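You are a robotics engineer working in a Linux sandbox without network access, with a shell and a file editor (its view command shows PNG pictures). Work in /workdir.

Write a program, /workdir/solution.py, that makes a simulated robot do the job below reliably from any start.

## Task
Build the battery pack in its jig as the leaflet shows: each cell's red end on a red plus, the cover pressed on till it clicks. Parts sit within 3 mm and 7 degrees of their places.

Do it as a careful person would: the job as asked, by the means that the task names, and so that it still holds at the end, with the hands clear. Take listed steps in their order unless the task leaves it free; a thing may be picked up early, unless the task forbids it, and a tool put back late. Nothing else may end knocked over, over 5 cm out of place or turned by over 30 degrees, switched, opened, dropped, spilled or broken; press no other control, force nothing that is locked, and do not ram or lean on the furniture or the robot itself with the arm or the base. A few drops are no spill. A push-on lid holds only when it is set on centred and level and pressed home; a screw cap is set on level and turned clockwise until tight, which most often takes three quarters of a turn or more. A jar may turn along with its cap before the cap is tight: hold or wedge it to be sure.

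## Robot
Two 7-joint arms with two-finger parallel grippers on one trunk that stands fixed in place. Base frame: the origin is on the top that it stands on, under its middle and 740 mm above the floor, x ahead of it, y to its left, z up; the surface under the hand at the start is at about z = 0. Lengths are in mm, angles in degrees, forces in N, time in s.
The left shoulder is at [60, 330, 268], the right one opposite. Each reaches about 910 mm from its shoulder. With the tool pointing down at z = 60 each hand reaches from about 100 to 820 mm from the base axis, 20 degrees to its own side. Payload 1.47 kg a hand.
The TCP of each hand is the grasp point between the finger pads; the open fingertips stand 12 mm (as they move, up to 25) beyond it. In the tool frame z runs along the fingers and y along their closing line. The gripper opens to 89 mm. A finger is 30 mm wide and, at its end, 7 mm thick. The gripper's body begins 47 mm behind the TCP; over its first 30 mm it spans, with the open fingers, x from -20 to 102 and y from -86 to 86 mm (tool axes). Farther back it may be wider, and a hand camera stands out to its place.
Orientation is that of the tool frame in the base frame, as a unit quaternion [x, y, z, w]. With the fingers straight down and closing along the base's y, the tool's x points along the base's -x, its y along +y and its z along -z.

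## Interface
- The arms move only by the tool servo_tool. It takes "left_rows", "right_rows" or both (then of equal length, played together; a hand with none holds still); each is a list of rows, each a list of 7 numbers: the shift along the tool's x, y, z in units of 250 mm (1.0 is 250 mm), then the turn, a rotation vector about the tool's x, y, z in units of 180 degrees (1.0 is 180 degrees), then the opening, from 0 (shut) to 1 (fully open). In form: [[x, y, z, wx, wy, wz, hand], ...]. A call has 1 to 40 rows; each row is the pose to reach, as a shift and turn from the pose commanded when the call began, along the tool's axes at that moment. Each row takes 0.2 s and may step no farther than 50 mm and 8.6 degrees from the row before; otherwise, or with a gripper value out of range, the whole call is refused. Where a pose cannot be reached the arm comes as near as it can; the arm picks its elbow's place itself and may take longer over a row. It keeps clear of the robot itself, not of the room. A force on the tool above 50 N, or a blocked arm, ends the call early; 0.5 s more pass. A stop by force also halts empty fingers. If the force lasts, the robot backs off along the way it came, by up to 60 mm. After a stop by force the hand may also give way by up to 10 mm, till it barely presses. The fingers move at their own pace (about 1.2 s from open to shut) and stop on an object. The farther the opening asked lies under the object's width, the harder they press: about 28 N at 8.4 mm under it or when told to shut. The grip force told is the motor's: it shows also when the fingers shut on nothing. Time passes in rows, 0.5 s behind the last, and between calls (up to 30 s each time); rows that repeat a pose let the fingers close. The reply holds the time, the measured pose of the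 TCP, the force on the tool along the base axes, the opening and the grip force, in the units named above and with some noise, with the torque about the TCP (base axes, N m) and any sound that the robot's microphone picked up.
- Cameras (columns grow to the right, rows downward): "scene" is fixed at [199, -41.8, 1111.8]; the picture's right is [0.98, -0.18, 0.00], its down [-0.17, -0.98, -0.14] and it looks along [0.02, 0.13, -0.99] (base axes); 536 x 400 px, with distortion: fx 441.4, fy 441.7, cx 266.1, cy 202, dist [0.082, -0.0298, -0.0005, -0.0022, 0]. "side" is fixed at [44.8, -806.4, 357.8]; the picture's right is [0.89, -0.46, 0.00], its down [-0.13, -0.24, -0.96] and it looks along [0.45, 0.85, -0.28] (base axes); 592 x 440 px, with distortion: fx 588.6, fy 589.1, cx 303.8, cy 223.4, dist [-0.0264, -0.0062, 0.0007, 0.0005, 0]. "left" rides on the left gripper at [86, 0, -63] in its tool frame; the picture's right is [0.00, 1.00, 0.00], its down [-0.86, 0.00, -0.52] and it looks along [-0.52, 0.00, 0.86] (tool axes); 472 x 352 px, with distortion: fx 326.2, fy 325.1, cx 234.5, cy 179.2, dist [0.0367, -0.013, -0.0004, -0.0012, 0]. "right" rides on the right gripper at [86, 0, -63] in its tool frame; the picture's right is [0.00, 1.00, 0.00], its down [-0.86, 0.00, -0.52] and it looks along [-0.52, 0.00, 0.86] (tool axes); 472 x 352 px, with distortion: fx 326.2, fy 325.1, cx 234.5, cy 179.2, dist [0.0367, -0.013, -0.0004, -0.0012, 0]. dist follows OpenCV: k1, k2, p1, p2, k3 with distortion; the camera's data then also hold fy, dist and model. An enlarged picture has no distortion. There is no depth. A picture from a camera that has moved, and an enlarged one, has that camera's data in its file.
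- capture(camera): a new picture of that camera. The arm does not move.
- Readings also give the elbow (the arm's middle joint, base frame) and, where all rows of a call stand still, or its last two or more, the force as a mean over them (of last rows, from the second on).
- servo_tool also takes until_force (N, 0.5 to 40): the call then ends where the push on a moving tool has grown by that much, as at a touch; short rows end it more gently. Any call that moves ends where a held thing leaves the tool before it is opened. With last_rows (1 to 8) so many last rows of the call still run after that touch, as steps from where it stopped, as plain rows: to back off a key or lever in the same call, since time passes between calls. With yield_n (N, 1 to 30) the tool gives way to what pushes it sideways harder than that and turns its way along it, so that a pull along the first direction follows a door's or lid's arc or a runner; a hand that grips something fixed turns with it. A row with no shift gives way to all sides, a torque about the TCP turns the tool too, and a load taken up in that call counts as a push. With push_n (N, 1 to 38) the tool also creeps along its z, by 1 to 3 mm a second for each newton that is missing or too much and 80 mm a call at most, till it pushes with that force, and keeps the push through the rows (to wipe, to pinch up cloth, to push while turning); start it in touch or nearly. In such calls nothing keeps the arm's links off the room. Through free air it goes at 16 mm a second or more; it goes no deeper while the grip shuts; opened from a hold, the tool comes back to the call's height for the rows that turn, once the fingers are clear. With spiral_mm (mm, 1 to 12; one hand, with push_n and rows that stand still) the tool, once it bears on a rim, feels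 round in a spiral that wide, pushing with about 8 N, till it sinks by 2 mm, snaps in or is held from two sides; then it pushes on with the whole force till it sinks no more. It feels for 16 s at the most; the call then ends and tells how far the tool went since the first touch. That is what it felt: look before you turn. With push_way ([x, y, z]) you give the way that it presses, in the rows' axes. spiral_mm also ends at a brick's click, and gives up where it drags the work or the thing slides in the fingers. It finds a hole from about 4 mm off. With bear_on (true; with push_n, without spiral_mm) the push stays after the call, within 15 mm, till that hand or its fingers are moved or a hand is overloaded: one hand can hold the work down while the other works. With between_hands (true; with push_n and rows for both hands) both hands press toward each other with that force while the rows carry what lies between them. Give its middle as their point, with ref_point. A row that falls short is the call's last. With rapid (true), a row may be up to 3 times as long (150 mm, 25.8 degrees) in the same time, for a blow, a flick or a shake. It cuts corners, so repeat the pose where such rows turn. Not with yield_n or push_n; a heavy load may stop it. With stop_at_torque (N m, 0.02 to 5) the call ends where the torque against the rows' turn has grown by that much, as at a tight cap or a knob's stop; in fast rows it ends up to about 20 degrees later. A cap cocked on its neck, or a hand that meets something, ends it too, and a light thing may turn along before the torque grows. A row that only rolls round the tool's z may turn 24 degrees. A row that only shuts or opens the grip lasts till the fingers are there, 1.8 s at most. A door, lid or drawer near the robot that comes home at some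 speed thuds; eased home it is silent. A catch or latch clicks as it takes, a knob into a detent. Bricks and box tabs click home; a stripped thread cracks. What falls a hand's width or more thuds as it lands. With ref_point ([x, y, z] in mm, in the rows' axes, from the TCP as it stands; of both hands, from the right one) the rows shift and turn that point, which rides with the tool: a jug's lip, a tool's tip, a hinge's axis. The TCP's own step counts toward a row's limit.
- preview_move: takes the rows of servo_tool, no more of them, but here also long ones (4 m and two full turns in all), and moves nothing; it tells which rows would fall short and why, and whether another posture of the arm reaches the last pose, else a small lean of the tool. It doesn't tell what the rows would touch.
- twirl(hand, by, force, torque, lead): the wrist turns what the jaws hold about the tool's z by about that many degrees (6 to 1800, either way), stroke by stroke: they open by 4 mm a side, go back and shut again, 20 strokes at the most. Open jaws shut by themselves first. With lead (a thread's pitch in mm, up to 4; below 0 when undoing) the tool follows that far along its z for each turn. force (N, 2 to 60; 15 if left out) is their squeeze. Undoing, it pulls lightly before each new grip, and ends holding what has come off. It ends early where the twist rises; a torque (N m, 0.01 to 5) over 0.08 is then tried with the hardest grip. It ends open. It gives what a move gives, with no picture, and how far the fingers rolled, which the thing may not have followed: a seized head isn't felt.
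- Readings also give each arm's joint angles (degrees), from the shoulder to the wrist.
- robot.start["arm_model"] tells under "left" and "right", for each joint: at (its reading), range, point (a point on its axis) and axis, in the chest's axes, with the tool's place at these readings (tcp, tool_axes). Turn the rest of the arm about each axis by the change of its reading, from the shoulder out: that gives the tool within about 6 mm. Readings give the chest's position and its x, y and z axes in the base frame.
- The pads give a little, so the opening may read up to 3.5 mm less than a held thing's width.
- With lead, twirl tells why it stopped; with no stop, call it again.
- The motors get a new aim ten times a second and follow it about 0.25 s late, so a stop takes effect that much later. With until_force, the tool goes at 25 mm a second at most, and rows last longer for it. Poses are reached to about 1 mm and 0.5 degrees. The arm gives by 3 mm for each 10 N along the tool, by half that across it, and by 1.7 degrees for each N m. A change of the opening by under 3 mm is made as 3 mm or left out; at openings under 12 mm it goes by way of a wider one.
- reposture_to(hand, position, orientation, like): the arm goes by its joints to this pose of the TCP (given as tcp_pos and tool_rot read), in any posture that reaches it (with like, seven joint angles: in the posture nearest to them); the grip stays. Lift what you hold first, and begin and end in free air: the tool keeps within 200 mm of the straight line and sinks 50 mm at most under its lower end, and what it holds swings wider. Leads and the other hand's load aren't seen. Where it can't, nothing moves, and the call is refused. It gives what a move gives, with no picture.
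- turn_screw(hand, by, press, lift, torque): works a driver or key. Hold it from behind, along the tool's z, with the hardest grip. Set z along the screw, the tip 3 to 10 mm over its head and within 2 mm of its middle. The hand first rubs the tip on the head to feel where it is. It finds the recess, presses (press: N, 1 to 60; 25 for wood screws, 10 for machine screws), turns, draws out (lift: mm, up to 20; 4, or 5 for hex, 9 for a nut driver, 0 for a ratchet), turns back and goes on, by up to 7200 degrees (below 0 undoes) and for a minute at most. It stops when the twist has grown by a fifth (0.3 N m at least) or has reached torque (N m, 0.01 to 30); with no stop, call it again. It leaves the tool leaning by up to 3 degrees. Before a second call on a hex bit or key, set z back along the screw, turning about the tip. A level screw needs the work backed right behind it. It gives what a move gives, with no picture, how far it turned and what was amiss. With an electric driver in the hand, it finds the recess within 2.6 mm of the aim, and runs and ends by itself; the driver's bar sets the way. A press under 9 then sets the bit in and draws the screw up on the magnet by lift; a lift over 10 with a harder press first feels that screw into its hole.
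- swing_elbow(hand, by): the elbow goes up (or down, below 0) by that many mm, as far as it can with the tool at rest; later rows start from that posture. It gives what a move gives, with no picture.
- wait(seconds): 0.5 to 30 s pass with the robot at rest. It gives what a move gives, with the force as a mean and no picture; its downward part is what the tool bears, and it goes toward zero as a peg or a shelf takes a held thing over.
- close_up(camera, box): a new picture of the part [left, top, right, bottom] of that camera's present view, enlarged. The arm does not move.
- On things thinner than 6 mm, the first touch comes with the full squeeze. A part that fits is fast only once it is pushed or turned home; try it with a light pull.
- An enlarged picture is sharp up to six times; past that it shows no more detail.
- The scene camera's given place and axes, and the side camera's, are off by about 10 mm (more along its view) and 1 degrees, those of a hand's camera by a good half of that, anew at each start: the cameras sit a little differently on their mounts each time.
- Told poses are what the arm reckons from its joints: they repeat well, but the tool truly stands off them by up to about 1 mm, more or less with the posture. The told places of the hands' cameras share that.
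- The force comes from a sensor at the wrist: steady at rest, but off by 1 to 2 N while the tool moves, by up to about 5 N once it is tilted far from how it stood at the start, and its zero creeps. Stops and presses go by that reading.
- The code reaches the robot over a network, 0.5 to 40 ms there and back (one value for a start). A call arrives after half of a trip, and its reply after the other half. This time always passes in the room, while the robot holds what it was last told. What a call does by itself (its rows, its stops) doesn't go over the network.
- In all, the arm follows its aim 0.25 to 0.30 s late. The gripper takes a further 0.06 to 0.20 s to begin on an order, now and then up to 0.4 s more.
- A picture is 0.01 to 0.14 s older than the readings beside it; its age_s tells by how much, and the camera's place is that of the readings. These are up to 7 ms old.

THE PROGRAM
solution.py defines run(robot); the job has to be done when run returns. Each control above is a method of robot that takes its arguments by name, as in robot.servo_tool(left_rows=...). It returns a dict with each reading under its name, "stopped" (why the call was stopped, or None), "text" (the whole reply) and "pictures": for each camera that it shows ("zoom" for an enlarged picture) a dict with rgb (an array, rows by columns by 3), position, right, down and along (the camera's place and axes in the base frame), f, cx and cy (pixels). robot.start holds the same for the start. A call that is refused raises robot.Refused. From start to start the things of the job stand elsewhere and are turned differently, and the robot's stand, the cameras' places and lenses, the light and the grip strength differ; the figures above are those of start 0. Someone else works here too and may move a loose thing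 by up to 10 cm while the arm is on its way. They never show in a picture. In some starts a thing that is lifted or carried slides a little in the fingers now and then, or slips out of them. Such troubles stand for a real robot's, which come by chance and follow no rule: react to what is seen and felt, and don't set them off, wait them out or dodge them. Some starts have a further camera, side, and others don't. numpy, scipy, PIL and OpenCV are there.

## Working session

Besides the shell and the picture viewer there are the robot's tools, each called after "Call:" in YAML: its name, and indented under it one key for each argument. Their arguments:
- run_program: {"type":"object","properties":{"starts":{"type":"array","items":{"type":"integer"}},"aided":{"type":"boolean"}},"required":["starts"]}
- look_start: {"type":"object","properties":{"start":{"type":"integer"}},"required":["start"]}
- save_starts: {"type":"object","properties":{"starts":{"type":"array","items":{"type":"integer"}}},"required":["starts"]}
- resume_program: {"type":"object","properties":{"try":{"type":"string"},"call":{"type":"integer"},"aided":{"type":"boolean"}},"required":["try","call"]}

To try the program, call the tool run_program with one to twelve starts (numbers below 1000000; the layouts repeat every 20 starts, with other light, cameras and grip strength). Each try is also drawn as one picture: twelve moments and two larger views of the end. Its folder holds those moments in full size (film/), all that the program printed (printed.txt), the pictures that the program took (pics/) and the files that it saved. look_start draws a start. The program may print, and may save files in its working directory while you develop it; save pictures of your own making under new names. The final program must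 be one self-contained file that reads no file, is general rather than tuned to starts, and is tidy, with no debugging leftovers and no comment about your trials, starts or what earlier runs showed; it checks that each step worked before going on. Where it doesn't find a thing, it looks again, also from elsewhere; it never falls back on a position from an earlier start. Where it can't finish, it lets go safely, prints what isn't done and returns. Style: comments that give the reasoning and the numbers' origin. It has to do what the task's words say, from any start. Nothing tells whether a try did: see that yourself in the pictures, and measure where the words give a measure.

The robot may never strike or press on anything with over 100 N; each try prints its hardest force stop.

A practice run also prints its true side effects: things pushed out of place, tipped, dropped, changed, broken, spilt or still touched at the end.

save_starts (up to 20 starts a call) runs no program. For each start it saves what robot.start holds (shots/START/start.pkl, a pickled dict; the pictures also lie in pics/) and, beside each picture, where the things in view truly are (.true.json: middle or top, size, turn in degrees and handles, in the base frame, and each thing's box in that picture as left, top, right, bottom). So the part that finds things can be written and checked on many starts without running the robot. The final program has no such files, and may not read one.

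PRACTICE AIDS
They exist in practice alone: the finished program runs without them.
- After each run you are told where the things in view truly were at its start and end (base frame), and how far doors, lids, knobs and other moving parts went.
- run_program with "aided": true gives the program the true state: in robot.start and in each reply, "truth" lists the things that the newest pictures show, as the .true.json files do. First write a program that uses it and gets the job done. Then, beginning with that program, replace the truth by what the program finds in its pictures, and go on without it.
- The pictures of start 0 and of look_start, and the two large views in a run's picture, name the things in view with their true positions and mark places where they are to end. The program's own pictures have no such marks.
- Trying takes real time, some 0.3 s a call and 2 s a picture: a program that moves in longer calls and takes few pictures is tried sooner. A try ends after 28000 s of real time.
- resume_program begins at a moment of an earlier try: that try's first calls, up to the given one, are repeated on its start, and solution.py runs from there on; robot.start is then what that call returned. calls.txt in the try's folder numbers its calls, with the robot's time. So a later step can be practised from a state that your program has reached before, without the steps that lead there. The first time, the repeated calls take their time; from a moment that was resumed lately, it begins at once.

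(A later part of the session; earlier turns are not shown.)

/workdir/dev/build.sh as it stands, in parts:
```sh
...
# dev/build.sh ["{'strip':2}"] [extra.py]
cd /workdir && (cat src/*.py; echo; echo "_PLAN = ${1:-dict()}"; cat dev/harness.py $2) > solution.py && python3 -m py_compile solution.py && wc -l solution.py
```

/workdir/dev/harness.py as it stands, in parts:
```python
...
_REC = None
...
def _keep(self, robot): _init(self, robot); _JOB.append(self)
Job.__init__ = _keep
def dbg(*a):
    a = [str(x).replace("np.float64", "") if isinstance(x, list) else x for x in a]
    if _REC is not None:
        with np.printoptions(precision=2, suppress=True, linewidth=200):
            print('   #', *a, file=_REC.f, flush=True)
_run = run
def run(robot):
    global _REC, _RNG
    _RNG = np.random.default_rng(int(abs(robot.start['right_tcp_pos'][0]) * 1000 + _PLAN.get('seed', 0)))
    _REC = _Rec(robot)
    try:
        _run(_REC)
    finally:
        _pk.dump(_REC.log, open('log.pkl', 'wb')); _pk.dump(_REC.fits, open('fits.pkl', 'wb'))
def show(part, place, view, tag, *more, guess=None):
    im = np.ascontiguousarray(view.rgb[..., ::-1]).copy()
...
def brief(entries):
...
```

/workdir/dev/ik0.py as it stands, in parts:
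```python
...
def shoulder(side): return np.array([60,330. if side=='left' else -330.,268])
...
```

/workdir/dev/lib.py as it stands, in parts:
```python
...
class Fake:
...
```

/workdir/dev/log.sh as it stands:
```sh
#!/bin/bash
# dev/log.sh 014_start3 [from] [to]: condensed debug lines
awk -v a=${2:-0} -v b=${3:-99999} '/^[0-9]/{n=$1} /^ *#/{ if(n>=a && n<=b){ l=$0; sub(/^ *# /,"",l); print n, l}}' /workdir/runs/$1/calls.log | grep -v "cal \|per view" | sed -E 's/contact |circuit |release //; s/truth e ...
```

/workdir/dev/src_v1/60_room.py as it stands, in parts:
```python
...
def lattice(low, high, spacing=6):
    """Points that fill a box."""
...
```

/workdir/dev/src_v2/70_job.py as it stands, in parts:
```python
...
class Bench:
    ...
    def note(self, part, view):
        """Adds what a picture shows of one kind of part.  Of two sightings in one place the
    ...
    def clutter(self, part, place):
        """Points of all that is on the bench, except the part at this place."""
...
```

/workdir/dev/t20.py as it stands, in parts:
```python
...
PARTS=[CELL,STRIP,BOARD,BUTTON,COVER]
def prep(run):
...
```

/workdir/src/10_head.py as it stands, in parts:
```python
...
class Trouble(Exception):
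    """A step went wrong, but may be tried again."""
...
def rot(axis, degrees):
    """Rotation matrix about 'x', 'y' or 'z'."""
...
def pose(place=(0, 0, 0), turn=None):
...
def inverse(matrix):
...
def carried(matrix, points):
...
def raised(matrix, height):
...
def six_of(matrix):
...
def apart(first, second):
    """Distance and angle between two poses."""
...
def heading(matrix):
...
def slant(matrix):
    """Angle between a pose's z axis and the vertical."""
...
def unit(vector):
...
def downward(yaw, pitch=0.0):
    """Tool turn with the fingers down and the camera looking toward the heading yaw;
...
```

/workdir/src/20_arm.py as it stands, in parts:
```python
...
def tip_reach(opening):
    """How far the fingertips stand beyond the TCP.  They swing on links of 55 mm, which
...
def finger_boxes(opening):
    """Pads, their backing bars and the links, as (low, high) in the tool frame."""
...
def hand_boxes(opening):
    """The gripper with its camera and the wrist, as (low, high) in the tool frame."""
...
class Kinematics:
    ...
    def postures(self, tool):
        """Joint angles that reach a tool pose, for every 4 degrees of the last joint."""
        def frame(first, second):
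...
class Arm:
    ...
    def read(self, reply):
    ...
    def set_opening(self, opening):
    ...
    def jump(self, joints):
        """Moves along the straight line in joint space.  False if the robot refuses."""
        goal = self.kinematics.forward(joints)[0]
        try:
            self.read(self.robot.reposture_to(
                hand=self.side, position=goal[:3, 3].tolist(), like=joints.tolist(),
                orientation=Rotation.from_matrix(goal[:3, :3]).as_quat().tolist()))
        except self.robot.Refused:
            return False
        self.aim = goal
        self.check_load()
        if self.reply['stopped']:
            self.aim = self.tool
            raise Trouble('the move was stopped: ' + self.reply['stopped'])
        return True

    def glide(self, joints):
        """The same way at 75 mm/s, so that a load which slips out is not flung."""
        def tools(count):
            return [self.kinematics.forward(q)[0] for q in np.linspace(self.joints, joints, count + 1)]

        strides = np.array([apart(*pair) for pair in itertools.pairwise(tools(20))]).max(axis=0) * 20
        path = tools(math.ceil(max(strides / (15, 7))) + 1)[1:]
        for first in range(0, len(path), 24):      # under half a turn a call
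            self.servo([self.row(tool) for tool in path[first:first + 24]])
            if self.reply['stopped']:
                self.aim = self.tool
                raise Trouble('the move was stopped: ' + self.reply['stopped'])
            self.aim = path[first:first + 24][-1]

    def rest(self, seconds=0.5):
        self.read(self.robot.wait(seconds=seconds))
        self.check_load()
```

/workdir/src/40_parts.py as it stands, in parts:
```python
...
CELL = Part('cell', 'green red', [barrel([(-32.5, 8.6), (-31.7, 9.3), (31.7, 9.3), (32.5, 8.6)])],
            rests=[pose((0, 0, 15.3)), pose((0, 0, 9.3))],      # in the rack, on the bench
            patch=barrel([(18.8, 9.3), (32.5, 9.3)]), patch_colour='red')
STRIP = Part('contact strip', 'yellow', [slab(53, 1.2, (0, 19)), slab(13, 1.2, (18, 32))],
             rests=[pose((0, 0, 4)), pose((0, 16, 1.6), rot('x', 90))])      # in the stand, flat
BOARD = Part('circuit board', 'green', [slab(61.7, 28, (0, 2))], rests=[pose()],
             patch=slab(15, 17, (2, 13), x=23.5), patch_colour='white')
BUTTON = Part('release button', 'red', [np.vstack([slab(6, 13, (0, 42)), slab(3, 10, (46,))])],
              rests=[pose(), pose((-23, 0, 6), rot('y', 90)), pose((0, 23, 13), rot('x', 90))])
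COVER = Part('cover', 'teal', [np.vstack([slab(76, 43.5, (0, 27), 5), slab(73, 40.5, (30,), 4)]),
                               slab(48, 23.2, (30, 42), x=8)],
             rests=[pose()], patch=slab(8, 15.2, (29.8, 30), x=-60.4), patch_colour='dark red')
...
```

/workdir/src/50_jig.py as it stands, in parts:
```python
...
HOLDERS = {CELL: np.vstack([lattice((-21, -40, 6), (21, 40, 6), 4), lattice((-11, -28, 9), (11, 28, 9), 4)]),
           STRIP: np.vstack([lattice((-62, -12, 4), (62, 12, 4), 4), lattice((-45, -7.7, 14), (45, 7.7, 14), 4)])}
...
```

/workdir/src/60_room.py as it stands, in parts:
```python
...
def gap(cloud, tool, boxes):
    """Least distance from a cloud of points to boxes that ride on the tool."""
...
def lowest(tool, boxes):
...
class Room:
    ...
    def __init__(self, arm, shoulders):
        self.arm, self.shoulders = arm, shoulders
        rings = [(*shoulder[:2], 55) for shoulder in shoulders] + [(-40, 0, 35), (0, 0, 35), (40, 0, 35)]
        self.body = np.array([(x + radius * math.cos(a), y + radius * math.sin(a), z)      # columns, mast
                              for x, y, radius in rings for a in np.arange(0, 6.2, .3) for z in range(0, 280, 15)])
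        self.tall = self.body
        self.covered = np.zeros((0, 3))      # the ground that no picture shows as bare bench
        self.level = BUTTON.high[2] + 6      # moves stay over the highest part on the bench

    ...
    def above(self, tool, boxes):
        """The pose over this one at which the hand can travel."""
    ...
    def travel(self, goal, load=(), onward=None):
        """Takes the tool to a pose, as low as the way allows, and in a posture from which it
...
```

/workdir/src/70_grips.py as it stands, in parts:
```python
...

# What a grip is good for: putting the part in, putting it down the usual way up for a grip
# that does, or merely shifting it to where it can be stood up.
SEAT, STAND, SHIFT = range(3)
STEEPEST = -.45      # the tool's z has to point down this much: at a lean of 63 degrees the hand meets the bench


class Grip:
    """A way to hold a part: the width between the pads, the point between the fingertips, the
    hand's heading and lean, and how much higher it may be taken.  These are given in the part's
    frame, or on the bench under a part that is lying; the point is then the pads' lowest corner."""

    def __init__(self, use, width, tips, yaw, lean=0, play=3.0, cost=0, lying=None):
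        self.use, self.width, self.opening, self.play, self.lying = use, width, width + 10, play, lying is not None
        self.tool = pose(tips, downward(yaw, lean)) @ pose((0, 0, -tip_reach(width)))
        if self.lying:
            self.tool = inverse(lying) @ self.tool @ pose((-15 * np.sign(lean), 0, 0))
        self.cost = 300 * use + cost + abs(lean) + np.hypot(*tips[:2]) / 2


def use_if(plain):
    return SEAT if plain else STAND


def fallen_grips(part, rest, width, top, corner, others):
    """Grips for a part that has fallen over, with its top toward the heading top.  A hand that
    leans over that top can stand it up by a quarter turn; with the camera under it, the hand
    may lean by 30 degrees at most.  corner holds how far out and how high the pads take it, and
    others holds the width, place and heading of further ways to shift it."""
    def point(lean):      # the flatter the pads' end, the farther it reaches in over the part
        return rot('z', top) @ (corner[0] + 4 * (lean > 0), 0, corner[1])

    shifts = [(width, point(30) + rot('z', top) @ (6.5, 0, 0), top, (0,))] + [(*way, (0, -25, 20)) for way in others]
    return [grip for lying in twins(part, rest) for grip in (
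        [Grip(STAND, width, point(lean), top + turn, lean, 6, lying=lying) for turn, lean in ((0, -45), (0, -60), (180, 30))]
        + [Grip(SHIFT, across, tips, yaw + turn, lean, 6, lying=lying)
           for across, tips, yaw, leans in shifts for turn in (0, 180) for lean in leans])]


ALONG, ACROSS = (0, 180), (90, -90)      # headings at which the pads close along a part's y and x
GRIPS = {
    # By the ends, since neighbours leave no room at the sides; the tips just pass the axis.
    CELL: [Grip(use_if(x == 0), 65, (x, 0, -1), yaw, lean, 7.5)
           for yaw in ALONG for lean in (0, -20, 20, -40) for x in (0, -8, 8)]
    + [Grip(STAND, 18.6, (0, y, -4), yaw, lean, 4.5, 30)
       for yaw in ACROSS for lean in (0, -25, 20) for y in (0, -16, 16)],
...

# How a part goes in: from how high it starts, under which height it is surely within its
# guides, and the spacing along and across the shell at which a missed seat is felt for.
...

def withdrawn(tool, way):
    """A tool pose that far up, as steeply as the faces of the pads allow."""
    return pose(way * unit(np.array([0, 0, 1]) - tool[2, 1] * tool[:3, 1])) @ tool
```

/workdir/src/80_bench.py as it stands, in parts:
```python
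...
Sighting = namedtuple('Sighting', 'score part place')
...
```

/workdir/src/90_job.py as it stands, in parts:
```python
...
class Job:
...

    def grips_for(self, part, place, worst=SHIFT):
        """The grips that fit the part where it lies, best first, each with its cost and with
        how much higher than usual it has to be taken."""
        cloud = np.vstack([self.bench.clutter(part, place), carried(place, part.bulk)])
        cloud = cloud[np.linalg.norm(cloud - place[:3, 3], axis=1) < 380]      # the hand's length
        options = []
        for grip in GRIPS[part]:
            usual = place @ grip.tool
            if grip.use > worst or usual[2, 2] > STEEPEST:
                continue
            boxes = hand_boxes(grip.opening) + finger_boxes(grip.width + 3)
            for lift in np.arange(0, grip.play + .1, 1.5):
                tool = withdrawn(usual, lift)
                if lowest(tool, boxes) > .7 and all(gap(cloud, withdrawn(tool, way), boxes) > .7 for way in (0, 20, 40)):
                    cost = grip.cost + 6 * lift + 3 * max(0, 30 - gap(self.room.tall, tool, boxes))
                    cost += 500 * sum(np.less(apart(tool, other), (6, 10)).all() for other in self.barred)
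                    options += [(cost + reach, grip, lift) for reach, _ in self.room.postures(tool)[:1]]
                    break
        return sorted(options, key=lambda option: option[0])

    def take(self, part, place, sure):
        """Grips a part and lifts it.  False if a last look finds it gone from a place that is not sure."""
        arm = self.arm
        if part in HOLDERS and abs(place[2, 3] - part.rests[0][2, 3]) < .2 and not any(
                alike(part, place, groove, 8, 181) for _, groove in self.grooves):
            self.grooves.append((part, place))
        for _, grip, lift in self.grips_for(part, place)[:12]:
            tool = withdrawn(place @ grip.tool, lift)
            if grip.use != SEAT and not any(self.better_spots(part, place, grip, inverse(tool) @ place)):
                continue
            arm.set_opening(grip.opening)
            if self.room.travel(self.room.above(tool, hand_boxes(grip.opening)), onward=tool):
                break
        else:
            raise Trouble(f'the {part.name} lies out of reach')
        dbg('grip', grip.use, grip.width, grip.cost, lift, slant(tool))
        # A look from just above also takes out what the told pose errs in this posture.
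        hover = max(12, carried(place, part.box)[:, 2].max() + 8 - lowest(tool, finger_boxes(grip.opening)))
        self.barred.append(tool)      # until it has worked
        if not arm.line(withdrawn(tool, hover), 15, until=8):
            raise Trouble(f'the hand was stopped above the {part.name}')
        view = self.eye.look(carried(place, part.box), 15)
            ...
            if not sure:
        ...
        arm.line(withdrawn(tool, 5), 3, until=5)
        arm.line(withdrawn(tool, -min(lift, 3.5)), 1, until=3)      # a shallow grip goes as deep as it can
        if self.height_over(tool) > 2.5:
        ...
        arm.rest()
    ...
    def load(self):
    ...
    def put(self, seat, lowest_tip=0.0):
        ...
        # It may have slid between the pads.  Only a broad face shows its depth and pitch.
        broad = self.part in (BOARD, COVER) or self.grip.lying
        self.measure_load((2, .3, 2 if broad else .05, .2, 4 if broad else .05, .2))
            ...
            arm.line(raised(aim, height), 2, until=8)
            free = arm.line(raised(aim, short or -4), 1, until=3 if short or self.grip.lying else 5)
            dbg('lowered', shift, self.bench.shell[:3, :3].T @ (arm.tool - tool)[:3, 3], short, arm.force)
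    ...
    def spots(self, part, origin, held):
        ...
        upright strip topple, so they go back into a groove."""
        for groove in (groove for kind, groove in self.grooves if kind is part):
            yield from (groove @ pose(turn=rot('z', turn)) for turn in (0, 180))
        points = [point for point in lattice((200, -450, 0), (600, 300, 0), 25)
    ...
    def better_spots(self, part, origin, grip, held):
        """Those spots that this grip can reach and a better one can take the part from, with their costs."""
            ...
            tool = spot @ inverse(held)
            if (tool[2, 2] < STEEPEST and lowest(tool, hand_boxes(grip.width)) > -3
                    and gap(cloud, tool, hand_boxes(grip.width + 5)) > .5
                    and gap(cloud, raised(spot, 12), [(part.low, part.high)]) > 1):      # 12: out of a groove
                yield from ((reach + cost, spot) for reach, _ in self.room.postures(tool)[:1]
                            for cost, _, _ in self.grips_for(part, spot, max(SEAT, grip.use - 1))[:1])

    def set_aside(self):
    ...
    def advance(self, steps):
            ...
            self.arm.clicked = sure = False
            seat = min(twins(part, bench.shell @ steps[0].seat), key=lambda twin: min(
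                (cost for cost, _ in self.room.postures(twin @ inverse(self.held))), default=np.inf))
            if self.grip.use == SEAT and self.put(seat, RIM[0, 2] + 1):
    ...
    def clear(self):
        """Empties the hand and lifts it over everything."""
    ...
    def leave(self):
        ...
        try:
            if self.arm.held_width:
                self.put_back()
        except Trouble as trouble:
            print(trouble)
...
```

```bash
cd /workdir && python3 - <<'E'
def sub(f,a,b):
    s=open(f).read(); assert a in s,(f,a); open(f,'w').write(s.replace(a,b,1))
f='dev/harness.py'
sub(f,"""    try:
        _run(_REC)
    finally:
""","""    import contextlib, traceback
    try:
        with contextlib.redirect_stdout(open('said.txt', 'w')) as out:
            _run(_REC); out.flush()
        print(open('said.txt').read().split('\\n')[-2][:80])
    except Exception as e:
        traceback.print_exc(file=_REC.f); _REC.f.flush(); print('CRASH', repr(e)[:90])
    finally:
""")
E
tail -22 runs/014_start0/calls.log | cut -c1-250; W=130 dev/log.sh 014_start3 100 220;  sed -n '/^18[5-9] /p;/^190 /p' runs/014_start3/calls.log | cut -c1-280
```

```text
154 servo  t 216.7 [355.7, 64.0, 61.0] f [0.8, 0.0, -1.2] w 25.9 24.3 q [22, 22, 17, 129, 69, 44, -118]  
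155 servo  t 218.0 [356.4, 64.0, 107.4] f [0.9, 0.0, -1.4] w 25.9 24.5 q [21, 15, 17, 130, 66, 48, -111]  
   # ASIDE
   # spots [(-117, [344.0, 279.0, 4.0], 99, 0)]
156 servo  t 222.2 [356.1, 63.8, 108.3] f [0.9, 0.1, -1.3] w 25.9 25.1 q [21, 15, 17, 130, 66, 48, -111]  
157 servo  t 223.0 [356.2, 63.7, 133.2] f [0.8, -0.2, -1.2] w 25.9 24.6 q [21, 11, 17, 130, 64, 50, -108]  
158 servo  t 228.4 [333.6, 138.3, 113.6] f [-0.4, 0.2, -0.3] w 25.9 24.6 q [49, 22, 14, 108, -13, 52, -87]  
159 servo  t 231.9 [324.1, 262.6, 184.8] f [0.2, -0.3, -0.2] w 25.9 24.3 q [72, 28, 6, 95, -55, 54, -78]  {'right hand out of reach, approached as far as the arm can': 'row 15 (row 15: the arm would meet the other arm; short by 16.0 mm and 4.0 degree
160 reposture_to REFUSED it found no way there; nothing moved {'position': [319.6, 274.9, 194.0], 'like': [78.1, 28.7, -0.5, 94.1, -55.2, 52.8, -78.0]}
161 reposture_to REFUSED it found no way there; nothing moved {'position': [322.8, 266.9, 188.0], 'like': [73.8, 28.5, 3.8, 94.5, -54.8, 53.9, -77.7]}
162 servo  t 233.7 [324.6, 262.3, 184.5] f [-0.1, -0.2, -0.4] w 25.9 24.7 q [72, 28, 6, 95, -55, 54, -77]  
163 reposture_to REFUSED it found no way there; nothing moved {'position': [319.6, 274.9, 194.0], 'like': [101.5, 31.6, -30.1, 95.7, -38.6, 44.5, -86.0]}
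164 reposture_to REFUSED it found no way there; nothing moved {'position': [322.1, 263.9, 174.8], 'like': [81.5, 29.5, -5.9, 95.1, -49.5, 51.2, -80.2]}
165 servo  t 238.3 [324.4, 262.2, 186.0] f [0.0, -0.3, 0.1] w 25.9 23.8 q [71, 28, 7, 95, -55, 55, -77]  
166 reposture_to REFUSED it found no way there; nothing moved {'position': [319.6, 274.9, 194.0], 'like': [121.4, 42.6, -56.7, 97.6, -11.6, 37.8, -102.0]}
167 repos  t 239.4 [320.8, 251.1, 135.1] f [0.1, -0.2, 0.0] w 25.9 24.1 q [86, 33, -12, 96, -42, 50, -85]  
168 repos  t 240.5 [323.2, 253.1, 135.1] f [-0.1, -0.1, -0.2] w 25.9 24.4 q [102, 37, -32, 96, -29, 44, -92]  
169 reposture_to REFUSED it found no way there; nothing moved {'position': [319.6, 274.9, 194.0], 'like': [121.4, 42.6, -56.7, 97.6, -11.6, 37.8, -102.0]}
170 servo  t 241.7 [322.0, 260.4, 162.0] f [0.0, -0.1, -0.2] w 25.9 24.7 q [102, 35, -32, 95, -29, 46, -93]  {'right hand out of reach, approached as far as the arm can': 'row 3 (row 3: the arm would meet the other arm; short by 7.0 mm and 0.0 degree
171 reposture_to REFUSED it found no way there; nothing moved {'position': [319.6, 274.9, 294.0], 'like': [98.4, 24.8, -25.3, 88.3, -37.9, 55.9, -94.0]}
172 reposture_to REFUSED it found no way there; nothing moved {'position': [319.4, 268.8, 202.7], 'like': [100.9, 31.7, -29.9, 92.6, -32.2, 49.6, -93.6]}
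173 servo_tool REFUSED row 1 steps farther than a row can; nothing moved {}
100 near strip 0.93 [-0.05 0.14 0.27 -0. -0.05 0.02] E [-0.8 -0.3 -0.3] yaw -0.3 tilt 119
107 hand strip 0.94 [-0.13 -0.52 0.03 0.91 0.01 0.12] E [-1.2 -0.5 -0.5] yaw -0.4 tilt 118
107 INJECTED
108 TROUBLE it slipped out of the fingers
108 ===== the far strip
127 loose [strip 0.66 [368, 113, 2] -80 90] [strip 0.56 [430, 135, 20] 99 0]
134 locate strip 0.66 1 E [-1.1 -0.8 -0.1] yaw 179.8 tilt 0
137 grip 0 2.4 0.0 0.0 0.00
140 near strip 0.96 [0.74 -0.4 0. -0. 0. -0.11] E [-0.8 -0. -0.1] yaw 179.6 tilt 0
147 hand strip 0.83 [-0.01 -0.4 -0. -0.1 0. 0.36] E [-1.2 -0.1 -0.1] yaw 179.3 tilt 0
155 hand strip 0.89 [0.15 0.08 -0. 0.07 0. -0.06] E [-1.1 -0.3 0.1] yaw 179.8 tilt 0
158 lowered (0, 0) [-0.12 0.5 0.03] 0 [-0.3 -0.1 0.7]
169 locate strip 0.72 1 E [-0.4 -1.1 -0.9] yaw -179.9 tilt 0
169 SEAT [-0.89 -0.26 -1.02 0.01 0.06 0.13]
169 ===== the near strip
176 locate strip 0.7 1 E [-0.9 -0.2 -0.9] yaw 0.1 tilt 98
179 grip 1 26 336.75 6.0 40.39
182 near strip 0.2 [-0.19 0.44 2.53 0. 1.63 -0.3] E [-3.4 -0.9 -0.9] yaw 1.7 tilt 98
190 locate strip 0.7 2 E [-1. 0.2 -0.3] yaw 0.1 tilt 98
190 TROUBLE the strip lies out of reach
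190 ===== the near strip
212 loose [strip 0.64 [370, 115, 2] -80 90]
219 locate strip 0.7 2 E [-1.1 -0.2 -0.8] yaw 0.2 tilt 98
219 TROUBLE the strip lies out of reach
219 ===== the near strip
185 repos  t 253.2 [352.0, 129.3, 143.6] f [0.3, -0.3, 0.4] w 88.3 0.1 q [56, 19, 1, 107, 0, 54, -87]  
186 wait {'seconds': 0.5} t 254.2 [352.2, 129.1, 143.4] f [0.2, -0.2, 0.3] w 88.3 0.0 q [56, 19, 1, 107, 0, 54, -87]  
187 close_u {'box': [84, 40, 391, 269]} 
188 repos  t 256.8 [385.6, 130.5, 143.4] f [0.1, -0.3, 0.6] w 88.3 0.1 q [57, 23, -3, 101, 1, 56, -1]  
189 wait {'seconds': 0.5} t 257.8 [385.4, 130.5, 143.4] f [0.0, -0.2, 0.7] w 88.3 0.0 q [57, 23, -3, 101, 1, 56, -1]  
190 close_u {'box': [80, 42, 381, 265]} 
```

```bash
cd /workdir && python3 - <<'E'
def sub(f,a,b):
    s=open(f).read(); assert a in s,(f,a); open(f,'w').write(s.replace(a,b,1))
f='dev/harness.py'
sub(f,"Job.__init__ = _keep\n","""Job.__init__ = _keep
_take = Job.take; _STATES = {}
def _take2(self, part, place, sure):
    b = self.bench
    _STATES[len(_REC.log) - 1] = dict(part=part.name, place=place, shell=b.shell, loose=[(s, p.name, q) for s, p, q in b.loose], holders=b.holders, tall=self.room.tall, covered=self.room.covered, packed=[(p.name, q) for p, q in self.eye.packed], grooves=[(p.name, q) for p, q in self.grooves], barred=list(self.barred), joints=self.arm.joints)
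    return _take(self, part, place, sure)
Job.take = _take2
""")
sub(f,"_pk.dump(_REC.fits, open('fits.pkl', 'wb'))","_pk.dump(_REC.fits, open('fits.pkl', 'wb')); _pk.dump(_STATES, open('states.pkl', 'wb'))")
E
cat > dev/t25.py <<'E'
__name__='x'; exec(open('/workdir/dev/t20.py').read())
P={p.name:p for p in PARTS}
def why(job,part,place):
    cloud=np.vstack([job.bench.clutter(part,place),carried(place,part.bulk)]); own=carried(place,part.bulk)
    ok={id(g):(c,l) for c,g,l in job.grips_for(part,place)}
    for g in GRIPS[part]:
        u=place@g.tool
        if u[2,2]>STEEPEST: continue
        boxes=hand_boxes(g.opening)+finger_boxes(g.width+3); t=withdrawn(u,g.play)
        r=f'use {g.use} w {g.width} slant {slant(u):.0f} head {heading(u):.0f} low {lowest(t,boxes):.1f} gap {gap(cloud,t,boxes):.1f} own {gap(own,t,boxes):.1f} post {len(job.room.postures(t))}'
        if id(g) in ok:
            t=withdrawn(u,ok[id(g)][1]); r+=f' OK {ok[id(g)][0]:.0f} lift {ok[id(g)][1]} spots {len(list(itertools.islice(job.better_spots(part,place,g,inverse(t)@place),3))) if g.use else "-"}'
        print(r)
def restore(run,call):
    log=pickle.load(open(f'/workdir/runs/{run}/log.pkl','rb')); S=pickle.load(open(f'/workdir/runs/{run}/states.pkl','rb')); s=S[max(k for k in S if k<=call)]
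    job=Job(Fake(log[0][2])); b=job.bench; b.shell=s['shell']; b.loose=[Sighting(a,P[p],q) for a,p,q in s['loose']]; b.holders=s['holders']; job.room.tall=s['tall']; job.room.covered=s['covered']
    job.eye.packed=[(P[p],q) for p,q in s['packed']]; job.grooves=[(P[p],q) for p,q in s['grooves']]; job.barred=s['barred']; job.arm.joints=s['joints']
    return job,P[s['part']],s['place']
if len(sys.argv)>2:
    job,part,place=restore(sys.argv[1],int(sys.argv[2])); print(brief(job.bench.loose) if 0 else '',six_of(place)); why(job,part,place)
E
cat > dev/t26.py <<'E'
exec(open('/workdir/dev/t25.py').read())
log,arm,eye,views,room,shell=prep('014_start3'); fits=pickle.load(open('/workdir/runs/014_start3/fits.pkl','rb'))
job=Job(Fake(log[0][2])); job.room=room; job.bench.room=room; job.bench.shell=shell; job.bench.eye=job.eye=eye
job.bench.note(views[:5]) if 0 else None
gr=[f[3] for f in fits if f[1]=='locate' and abs(f[3][2,3]-4)<.2]; job.grooves=[(STRIP,gr[0]),(STRIP,gr[-1])]
job.bench.holders=[carried(raised(g,-4),HOLDERS[STRIP]) for _,g in job.grooves]
place=[f[3] for f in fits if f[0]==219][0]; why(job,STRIP,place)
E
python3 dev/t26.py;  python3 dev/mont.py 014_start3 3 .8 0.8 'fit0182*' 'fit0219*'
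```

```text
use 1 w 26 slant 57 head 10 low 2.5 gap 1.8 own 1.8 post 3 OK 336 lift 4.5 spots 0
use 1 w 26 slant 42 head -170 low -2.2 gap 1.5 own 1.5 post 3
use 2 w 26 slant 12 head 10 low -2.1 gap 0.8 own 0.8 post 3
use 2 w 26 slant 12 head -170 low -2.1 gap 0.8 own 0.8 post 3
use 2 w 32 slant 12 head 100 low 0.4 gap 0.0 own 1.8 post 3
use 2 w 32 slant 28 head 106 low -0.1 gap 0.0 own 1.7 post 3
use 2 w 32 slant 23 head 96 low -0.0 gap 0.0 own 1.7 post 3
use 2 w 32 slant 12 head -80 low 0.4 gap 0.0 own 1.8 post 3
use 2 w 32 slant 28 head -85 low -0.1 gap 0.0 own 1.7 post 3
use 2 w 32 slant 23 head -75 low -0.0 gap 0.0 own 1.7 post 3
use 2 w 19 slant 12 head 100 low 2.4 gap 0.0 own 1.7 post 3
use 2 w 19 slant 28 head 106 low 2.0 gap 0.0 own 1.8 post 3
use 2 w 19 slant 23 head 96 low 2.1 gap 0.0 own 1.6 post 3
use 2 w 19 slant 12 head -80 low 2.4 gap 0.0 own 1.7 post 3
use 2 w 19 slant 28 head -85 low 2.0 gap 0.0 own 1.6 post 3
use 2 w 19 slant 23 head -75 low 2.1 gap 0.0 own 1.8 post 3
use 2 w 19 slant 12 head 100 low 2.5 gap 0.0 own 1.7 post 3
use 2 w 19 slant 28 head 106 low 2.1 gap 0.0 own 1.6 post 3
use 2 w 19 slant 23 head 96 low 2.2 gap 0.0 own 1.8 post 3
use 2 w 19 slant 12 head -80 low 2.5 gap 0.0 own 1.7 post 3
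use 2 w 19 slant 28 head -85 low 2.1 gap 0.0 own 1.8 post 3
use 2 w 19 slant 23 head -75 low 2.2 gap 0.0 own 1.6 post 3
['fit0182_018_near.png', 'fit0219_021_locate.png', 'fit0219_022_locate.png']
```

View /workdir/pics/m.png

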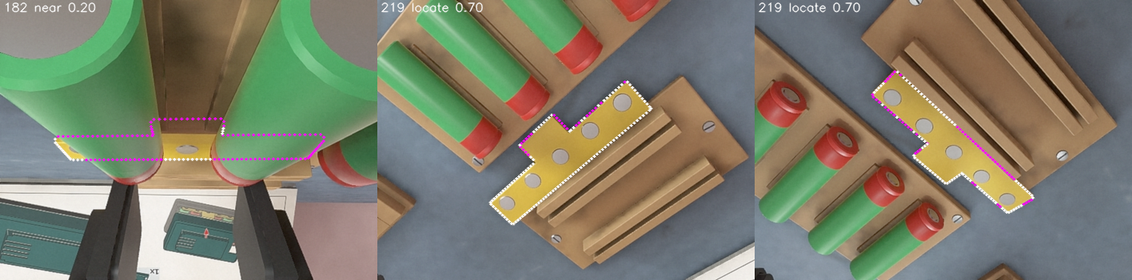

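```bash
cd /workdir && python3 - <<'E'
def sub(f,a,b):
    s=open(f).read(); assert a in s,(f,a); open(f,'w').write(s.replace(a,b,1))
f='src/70_grips.py'
s=open(f).read()
a=s.index('# What a grip is good for'); b=s.index('# How a part goes in')
s=s[:a]+'''# What a grip is good for: putting the part in, putting it down the usual way up for a grip
# that does, or merely shifting it to where it can be stood up.
SEAT, STAND, SHIFT = range(3)
STEEPEST = -.45      # the tool's z has to point down this much: at a lean of 63 degrees the hand meets the bench

# The tool pose is in the part's frame; where the fingers are obstructed, it may be up to play higher.
Grip = namedtuple('Grip', 'use width tool play cost')


def usual(width, tips, yaws, play, cost=0, leans=(0,)):
    """Grips from above, with the point between the fingertips given in the part's frame."""
    return [Grip(SEAT, width, pose(tips, downward(yaw, lean)) @ pose((0, 0, -tip_reach(width))), play, cost + abs(lean))
            for yaw in yaws for lean in leans]


ALONG, ACROSS = (0, 180), (90, -90)      # headings at which the pads close along a part's y and x
GRIPS = {
    CELL: usual(65, (0, 0, -1), ALONG, 7, leans=(0, -20, 20, -40)),      # by the ends: its neighbours leave no room
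    STRIP: usual(2.4, (0, 0, 20.5), ALONG, 3),                           # by the tab
    BOARD: usual(34, (23.5, 0, 5), ALONG, 3) + usual(30, (23.5, 0, 5), ACROSS, 3, 20),      # by the connector
    BUTTON: usual(12, (0, 0, 30), ACROSS, 6) + usual(26, (0, 0, 30), ALONG, 6, 40),
    COVER: usual(46.4, (0, 0, 32), ALONG, 3),                            # by the rail
}

# Opposite faces by which a part can be taken however it lies: their distance, the part's axis
# across them, and the middle and half sizes of the patch midway between them.
PINCHES = {
    CELL: [(65, 1, (0, 0, 0), (6, 0, 6))] + [(18.6, 0, (0, y, -1.5), (0, 14, 1.5)) for y in (0, -16, 16)],
    STRIP: [(2.4, 1, (0, 0, 26), (13, 0, 6)), (26, 0, (0, 0, 27), (0, 1.2, 5)), (32, 2, (0, 0, 16), (12, 1.2, 0))]
    + [(2.4, 1, (x, 0, 13), (15, 0, 6)) for x in (-33, 33)] + [(19, 2, (x, 0, 9.5), (18, 1.2, 0)) for x in (-33, 33)],
    BOARD: [(34, 1, (23.5, 0, 9), (15, 0, 4)), (30, 0, (23.5, 0, 9), (0, 17, 4))]
    + [(56, 1, (x, 0, 1), (20, 0, 1)) for x in (-30, 0)],
    BUTTON: [(12, 0, (0, 0, z), (0, 13, 9)) for z in (33, 20)] + [(26, 1, (0, 0, z), (6, 0, 9)) for z in (33, 20)]
    + [(46, 2, (0, 0, 23), (3, 10, 0))],
    COVER: [(46.4, 1, (x, 0, 38), (18, 0, 4)) for x in (0, -22, 36)],
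}


def withdrawn(tool, way):
    """A tool pose that far up, as steeply as the faces of the pads allow."""
    return pose(way * unit(np.array([0, 0, 1]) - tool[2, 1] * tool[:3, 1])) @ tool


def spare_grips(part, place):
    """Grips for a part that lies badly: at any lean, and with the pads' corners too, which reach
    the edges of a strip that lies flat.  The play leaves 4 mm2 of each face between the pads;
    the more there is and the nearer to the part's middle, the less it will swivel."""
    for width, axis, middle, half in PINCHES[part]:
        closing, tip = place[:3, axis], tip_reach(width)
        if abs(closing[2]) > .75:
            continue
        face = carried(place, lattice(np.subtract(middle, half), np.add(middle, half), .7))
        down = unit(closing * closing[2] - (0, 0, 1))
        for side, lean, offset in itertools.product((closing, -closing), (0, -15, 15, -30, 30, -45, -60), (0, -12, 12)):
            turn = np.c_[np.cross(side, down), side, down] @ rot('y', -lean)
            tool = pose(carried(place, middle), turn) @ pose((offset, 0, 6 - tip))
            x, _, z = carried(inverse(tool), face).T
            # How far the hand may be withdrawn before each point leaves the pads, by their end or their side.
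            way = -turn.T @ down
            play = np.minimum((tip - z) / -way[2], (15 + x * np.sign(way[0])) / (abs(way[0]) + 1e-9))
            play = np.sort(np.where(abs(x) < 15, play, 0))[-8] + 1      # a touch takes up the hand's margin of 1 mm
            own = inverse(place) @ tool
            lever = np.linalg.norm(np.delete(middle - part.middle, axis))
            yield Grip(STAND if own[2, 2] < STEEPEST else SHIFT, width, own, play, abs(lean) + abs(offset) + lever / 2)


def least_lift(cloud, tool, boxes):
    """How far a hand has to be withdrawn from a pose so that, coming from 60 mm above it, it
    meets neither these points nor the bench."""
    way = (withdrawn(tool, 1) - tool)[:3, 3]
    points, lift = carried(inverse(tool), cloud), -lowest(tool, boxes) / way[2]
    for box in boxes:
        hits = (points - np.array(box)[:, None]) / (way @ tool[:3, :3] + 1e-9)
        enter, leave = hits.min(axis=0).max(axis=1), hits.max(axis=0).min(axis=1)
        lift = max(lift, leave[(enter < leave) & (enter < 60)].max(initial=0))
    return lift


'''+s[b:]
s=s[:s.rindex('\n\ndef withdrawn')]
open(f,'w').write(s)
f='src/90_job.py'
s=open(f).read()
a=s.index('    def grips_for'); b=s.index('    def take')
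s=s[:a]+'''    def reach_cost(self, tool):
        """The cost of a tool pose: of the arm's best posture, and of nearness to tall things."""
        cramp = 3 * max(0, 30 - gap(self.room.tall, tool, hand_boxes(40)))
        return min((cost + cramp for cost, _ in self.room.postures(tool)), default=np.inf)

    def grips_for(self, part, place, use):
        """The grips of one use that fit the part where it lies, best first, each with its cost and
        with how much higher than planned it has to be taken."""
        cloud = np.vstack([self.bench.clutter(part, place), carried(place, part.bulk)])
        away = np.linalg.norm(cloud - place[:3, 3], axis=1)
        cloud = cloud[away < np.where(cloud[:, 2] < 60, 200, 380)]      # the hand's reach beside and above it
        fitting = []
        for grip in GRIPS[part] if use == SEAT else spare_grips(part, place):
            tool = place @ grip.tool
            if grip.use == use and tool[2, 2] < STEEPEST:
                lift = least_lift(cloud, tool, hand_boxes(grip.width + 11.5) + finger_boxes(grip.width + 3))
                failures = sum(np.less(apart(withdrawn(tool, lift), other), (8, 20)).all() for other in self.barred)
                if lift < grip.play and failures < 2:
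                    fitting.append((grip.cost + 60 / (1 + grip.play - lift) + 200 * failures, grip, lift))
        fitting.sort(key=lambda option: option[0])
        options = ((cost + self.reach_cost(withdrawn(place @ grip.tool, lift)), grip, lift) for cost, grip, lift in fitting)
        return sorted(itertools.islice((option for option in options if option[0] < np.inf), 16), key=lambda option: option[0])

    def approach(self, part, place):
        """Takes the open hand over a part, for the best grip that leads on.  Gives that grip and its lift."""
        for use in (SEAT, STAND, SHIFT):
            for _, grip, lift in self.grips_for(part, place, use):
                tool = withdrawn(place @ grip.tool, lift)
                if use == SEAT or any(self.better_spots(part, place, grip, inverse(tool) @ place)):
                    self.arm.set_opening(grip.width + 10)
                    if self.room.travel(self.room.above(tool, hand_boxes(grip.width + 10)), onward=tool):
                        return grip, lift
        self.barred.clear()
        raise Trouble(f'the {part.name} lies out of reach')

'''+s[b:]
a=s.index('        for _, grip, lift in self.grips_for(part, place)[:12]:'); b=s.index("        dbg('grip'")
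s=s[:a]+'''        grip, lift = self.approach(part, place)
        tool = withdrawn(place @ grip.tool, lift)
'''+s[b:]
s=s.replace('grip.opening','grip.width + 10')
open(f,'w').write(s)
sub(f,"-min(lift, 3.5)","-min(lift, 2.5)")
sub(f,"broad = self.part in (BOARD, COVER) or self.grip.lying","broad = self.part in (BOARD, COVER) or self.grip.use != SEAT")
sub(f,"until=3 if short or self.grip.lying else 5","until=3 if short or self.grip.use != SEAT else 5")
sub(f,"""            if (tool[2, 2] < STEEPEST and lowest(tool, hand_boxes(grip.width)) > -3
                    and gap(cloud, tool, hand_boxes(grip.width + 5)) > .5
                    and gap(cloud, raised(spot, 12), [(part.low, part.high)]) > 1):      # 12: out of a groove
                yield from ((reach + cost, spot) for reach, _ in self.room.postures(tool)[:1]
                            for cost, _, _ in self.grips_for(part, spot, max(SEAT, grip.use - 1))[:1])
""","""            if (tool[2, 2] < STEEPEST and least_lift(cloud, tool, hand_boxes(grip.width + 5)) < 2.5
                    and gap(cloud, raised(spot, 12), [(part.low, part.high)]) > .5      # 12: out of a groove
                    and (reach := self.reach_cost(tool)) < np.inf):
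                use = SEAT if slant(spot) < 1 else STAND
                for cost, _, _ in self.grips_for(part, spot, use)[:use < max(STAND, grip.use)]:
                    yield reach + cost + 300 * use, spot
""")
sub(f,"""        for groove in (groove for kind, groove in self.grooves if kind is part):
""","""        slots = [(STRIP, self.bench.shell @ step.seat) for step in self.to_do if step.part is STRIP]
        for groove in (groove for kind, groove in slots + self.grooves if kind is part):
""")
sub(f,"""key=lambda twin: min(
                (cost for cost, _ in self.room.postures(twin @ inverse(self.held))), default=np.inf))""","""key=lambda twin: self.reach_cost(twin @ inverse(self.held)))""")
f='src/20_arm.py'
sub(f,"""            if self.reply['stopped']:
                self.aim = self.tool
                raise Trouble('the move was stopped: ' + self.reply['stopped'])
            self.aim = path[first:first + 24][-1]
""","""            self.aim = path[first:first + 24][-1]
            if self.reply['stopped']:
                self.aim = self.tool
                raise Trouble('the move was stopped: ' + self.reply['stopped'])
            if apart(self.tool, self.aim)[0] > 5:
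                self.aim = self.tool
                return False
        return True
""")
sub(f,'''"""The same way at 75 mm/s, so that a load which slips out is not flung."""''','''"""The same way at 75 mm/s, so that a load which slips out is not flung.  False if it falls short."""''')
f='src/60_room.py'
sub(f,"""        if self.arm.held_width:
            self.arm.glide(joints)
""","""        if self.arm.held_width and not self.arm.glide(joints):
            return False
""")
sub(f,"""        rings = [(*shoulder[:2], 55) for shoulder in shoulders] + [(-40, 0, 35), (0, 0, 35), (40, 0, 35)]
        self.body = np.array([(x + radius * math.cos(a), y + radius * math.sin(a), z)      # columns, mast
                              for x, y, radius in rings for a in np.arange(0, 6.2, .3) for z in range(0, 280, 15)])
""","""        # The right arm's column, the left one with its arm on top, their flanges, and the mast.
        posts = [(*shoulders[0][:2], 55, 280), (*shoulders[1][:2], 55, 600)]
        posts += [(*shoulder[:2], 75, 16) for shoulder in shoulders] + [(x, 0, 35, 280) for x in (-40, 0, 40)]
        self.body = np.array([(x + radius * math.cos(a), y + radius * math.sin(a), z)
                              for x, y, radius, top in posts for a in np.arange(0, 6.2, .3) for z in range(0, top, 15)])
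""")
s=open('dev/t25.py').read()
a=s.index('def why'); b=s.index('def restore')
s=s[:a]+'''def why(job,part,place,n=4):
    for use in range(3):
        t0=time.time(); o=job.grips_for(part,place,use); print('use',use,len(o),'%.1fs'%(time.time()-t0))
        for c,g,l in o[:n]:
            t=withdrawn(place@g.tool,l); t0=time.time(); sp=list(itertools.islice(job.better_spots(part,place,g,inverse(t)@place),2)) if use else []
            print(f'  {c:.0f} w {g.width} slant {slant(t):.0f} own {slant(g.tool):.0f} head {heading(t):.0f} lift {l:.1f}/{g.play:.1f}',[(round(c),s[:2,3].round().tolist()) for c,s in sp],'%.1fs'%(time.time()-t0))
'''+s[b:]
open('dev/t25.py','w').write(s)
E
cat >> dev/t26.py <<'E'
job.bench.eye.packed=[]; print('flat'); why(job,STRIP,pose((350,-230,0),rot('z',30))@STRIP.rests[1]); print('button'); why(job,BUTTON,pose((350,-230,0),rot('z',30))@BUTTON.rests[1],3)
E
sed -i 's/^job=Job/room.map_ground(views[:5]); job=Job/' dev/t26.py; python3 dev/t26.py
```

```text
use 0 0 0.0s
use 1 3 0.1s
  34 w 26 slant 45 own 57 head 10 lift 6.1/7.7 [] 14.9s
  61 w 26 slant 60 own 42 head 10 lift 5.5/7.3 [(-82, [345.0, -79.0]), (-95, [273.0, -91.0])] 0.1s
  83 w 26 slant 60 own 42 head 10 lift 15.9/16.3 [(-127, [345.0, -79.0]), (-178, [273.0, -91.0])] 0.1s
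use 2 11 0.9s
  -63 w 26 slant 0 own 78 head -170 lift 5.0/8.1 [(203, [441.0, -25.0]), (203, [466.0, -25.0])] 0.7s
  -59 w 26 slant 0 own 78 head 10 lift 5.0/8.1 [(255, [441.0, -25.0]), (191, [184.0, 125.0])] 1.0s
  -35 w 26 slant 15 own 63 head -170 lift 5.8/7.8 [(262, [441.0, -25.0]), (210, [184.0, 125.0])] 0.9s
  -32 w 26 slant 15 own 63 head 10 lift 5.8/7.8 [(201, [184.0, 125.0]), (206, [216.0, 125.0])] 0.9s
flat
use 0 0 0.0s
use 1 5 0.1s
  -21 w 26 slant 30 own 60 head 120 lift 5.5/7.6 [] 16.9s
  -18 w 26 slant 30 own 60 head -60 lift 5.5/7.6 [(-126, [273.0, -91.0]), (-114, [392.0, 129.0])] 0.1s
  6 w 26 slant 45 own 45 head 120 lift 5.4/7.1 [(-99, [273.0, -91.0])] 16.2s
  16 w 26 slant 60 own 30 head 120 lift 15.2/17.0 [(-180, [345.0, -79.0]), (-140, [345.0, -79.0])] 0.1s
use 2 16 1.0s
  -85 w 32 slant 0 own 90 head 30 lift 4.2/8.2 [(175, [334.0, -250.0]), (175, [339.0, -261.0])] 0.3s
  -77 w 32 slant 0 own 90 head 30 lift 4.2/8.2 [(173, [334.0, -250.0]), (178, [339.0, -261.0])] 0.3s
  -73 w 26 slant 0 own 90 head 120 lift 4.3/8.2 [(199, [334.0, -250.0]), (178, [339.0, -261.0])] 0.3s
  -72 w 19 slant 0 own 90 head 30 lift 4.4/8.2 [(173, [334.0, -250.0]), (186, [339.0, -261.0])] 0.3s
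button
use 0 0 0.0s
use 1 16 0.4s
  -61 w 26 slant 30 own 60 head 30 lift 7.1/17.7 [(-101, [350.0, -250.0]), (-147, [350.0, -250.0])] 0.2s
  -56 w 26 slant 30 own 60 head 30 lift 7.1/17.7 [(-100, [350.0, -250.0]), (-149, [350.0, -250.0])] 0.2s
  -50 w 26 slant 30 own 60 head 30 lift 1.1/12.3 [] 48.0s
use 2 16 0.7s
  -95 w 46 slant 0 own 90 head 120 lift 0.0/10.0 [(145, [327.0, -250.0]), (144, [334.0, -266.0])] 0.9s
  -92 w 26 slant 0 own 90 head 30 lift 0.0/13.0 [(144, [327.0, -250.0]), (140, [334.0, -266.0])] 0.9s
  -90 w 26 slant 0 own 90 head 30 lift 0.0/13.0 [(151, [327.0, -250.0]), (147, [334.0, -266.0])] 0.9s
```

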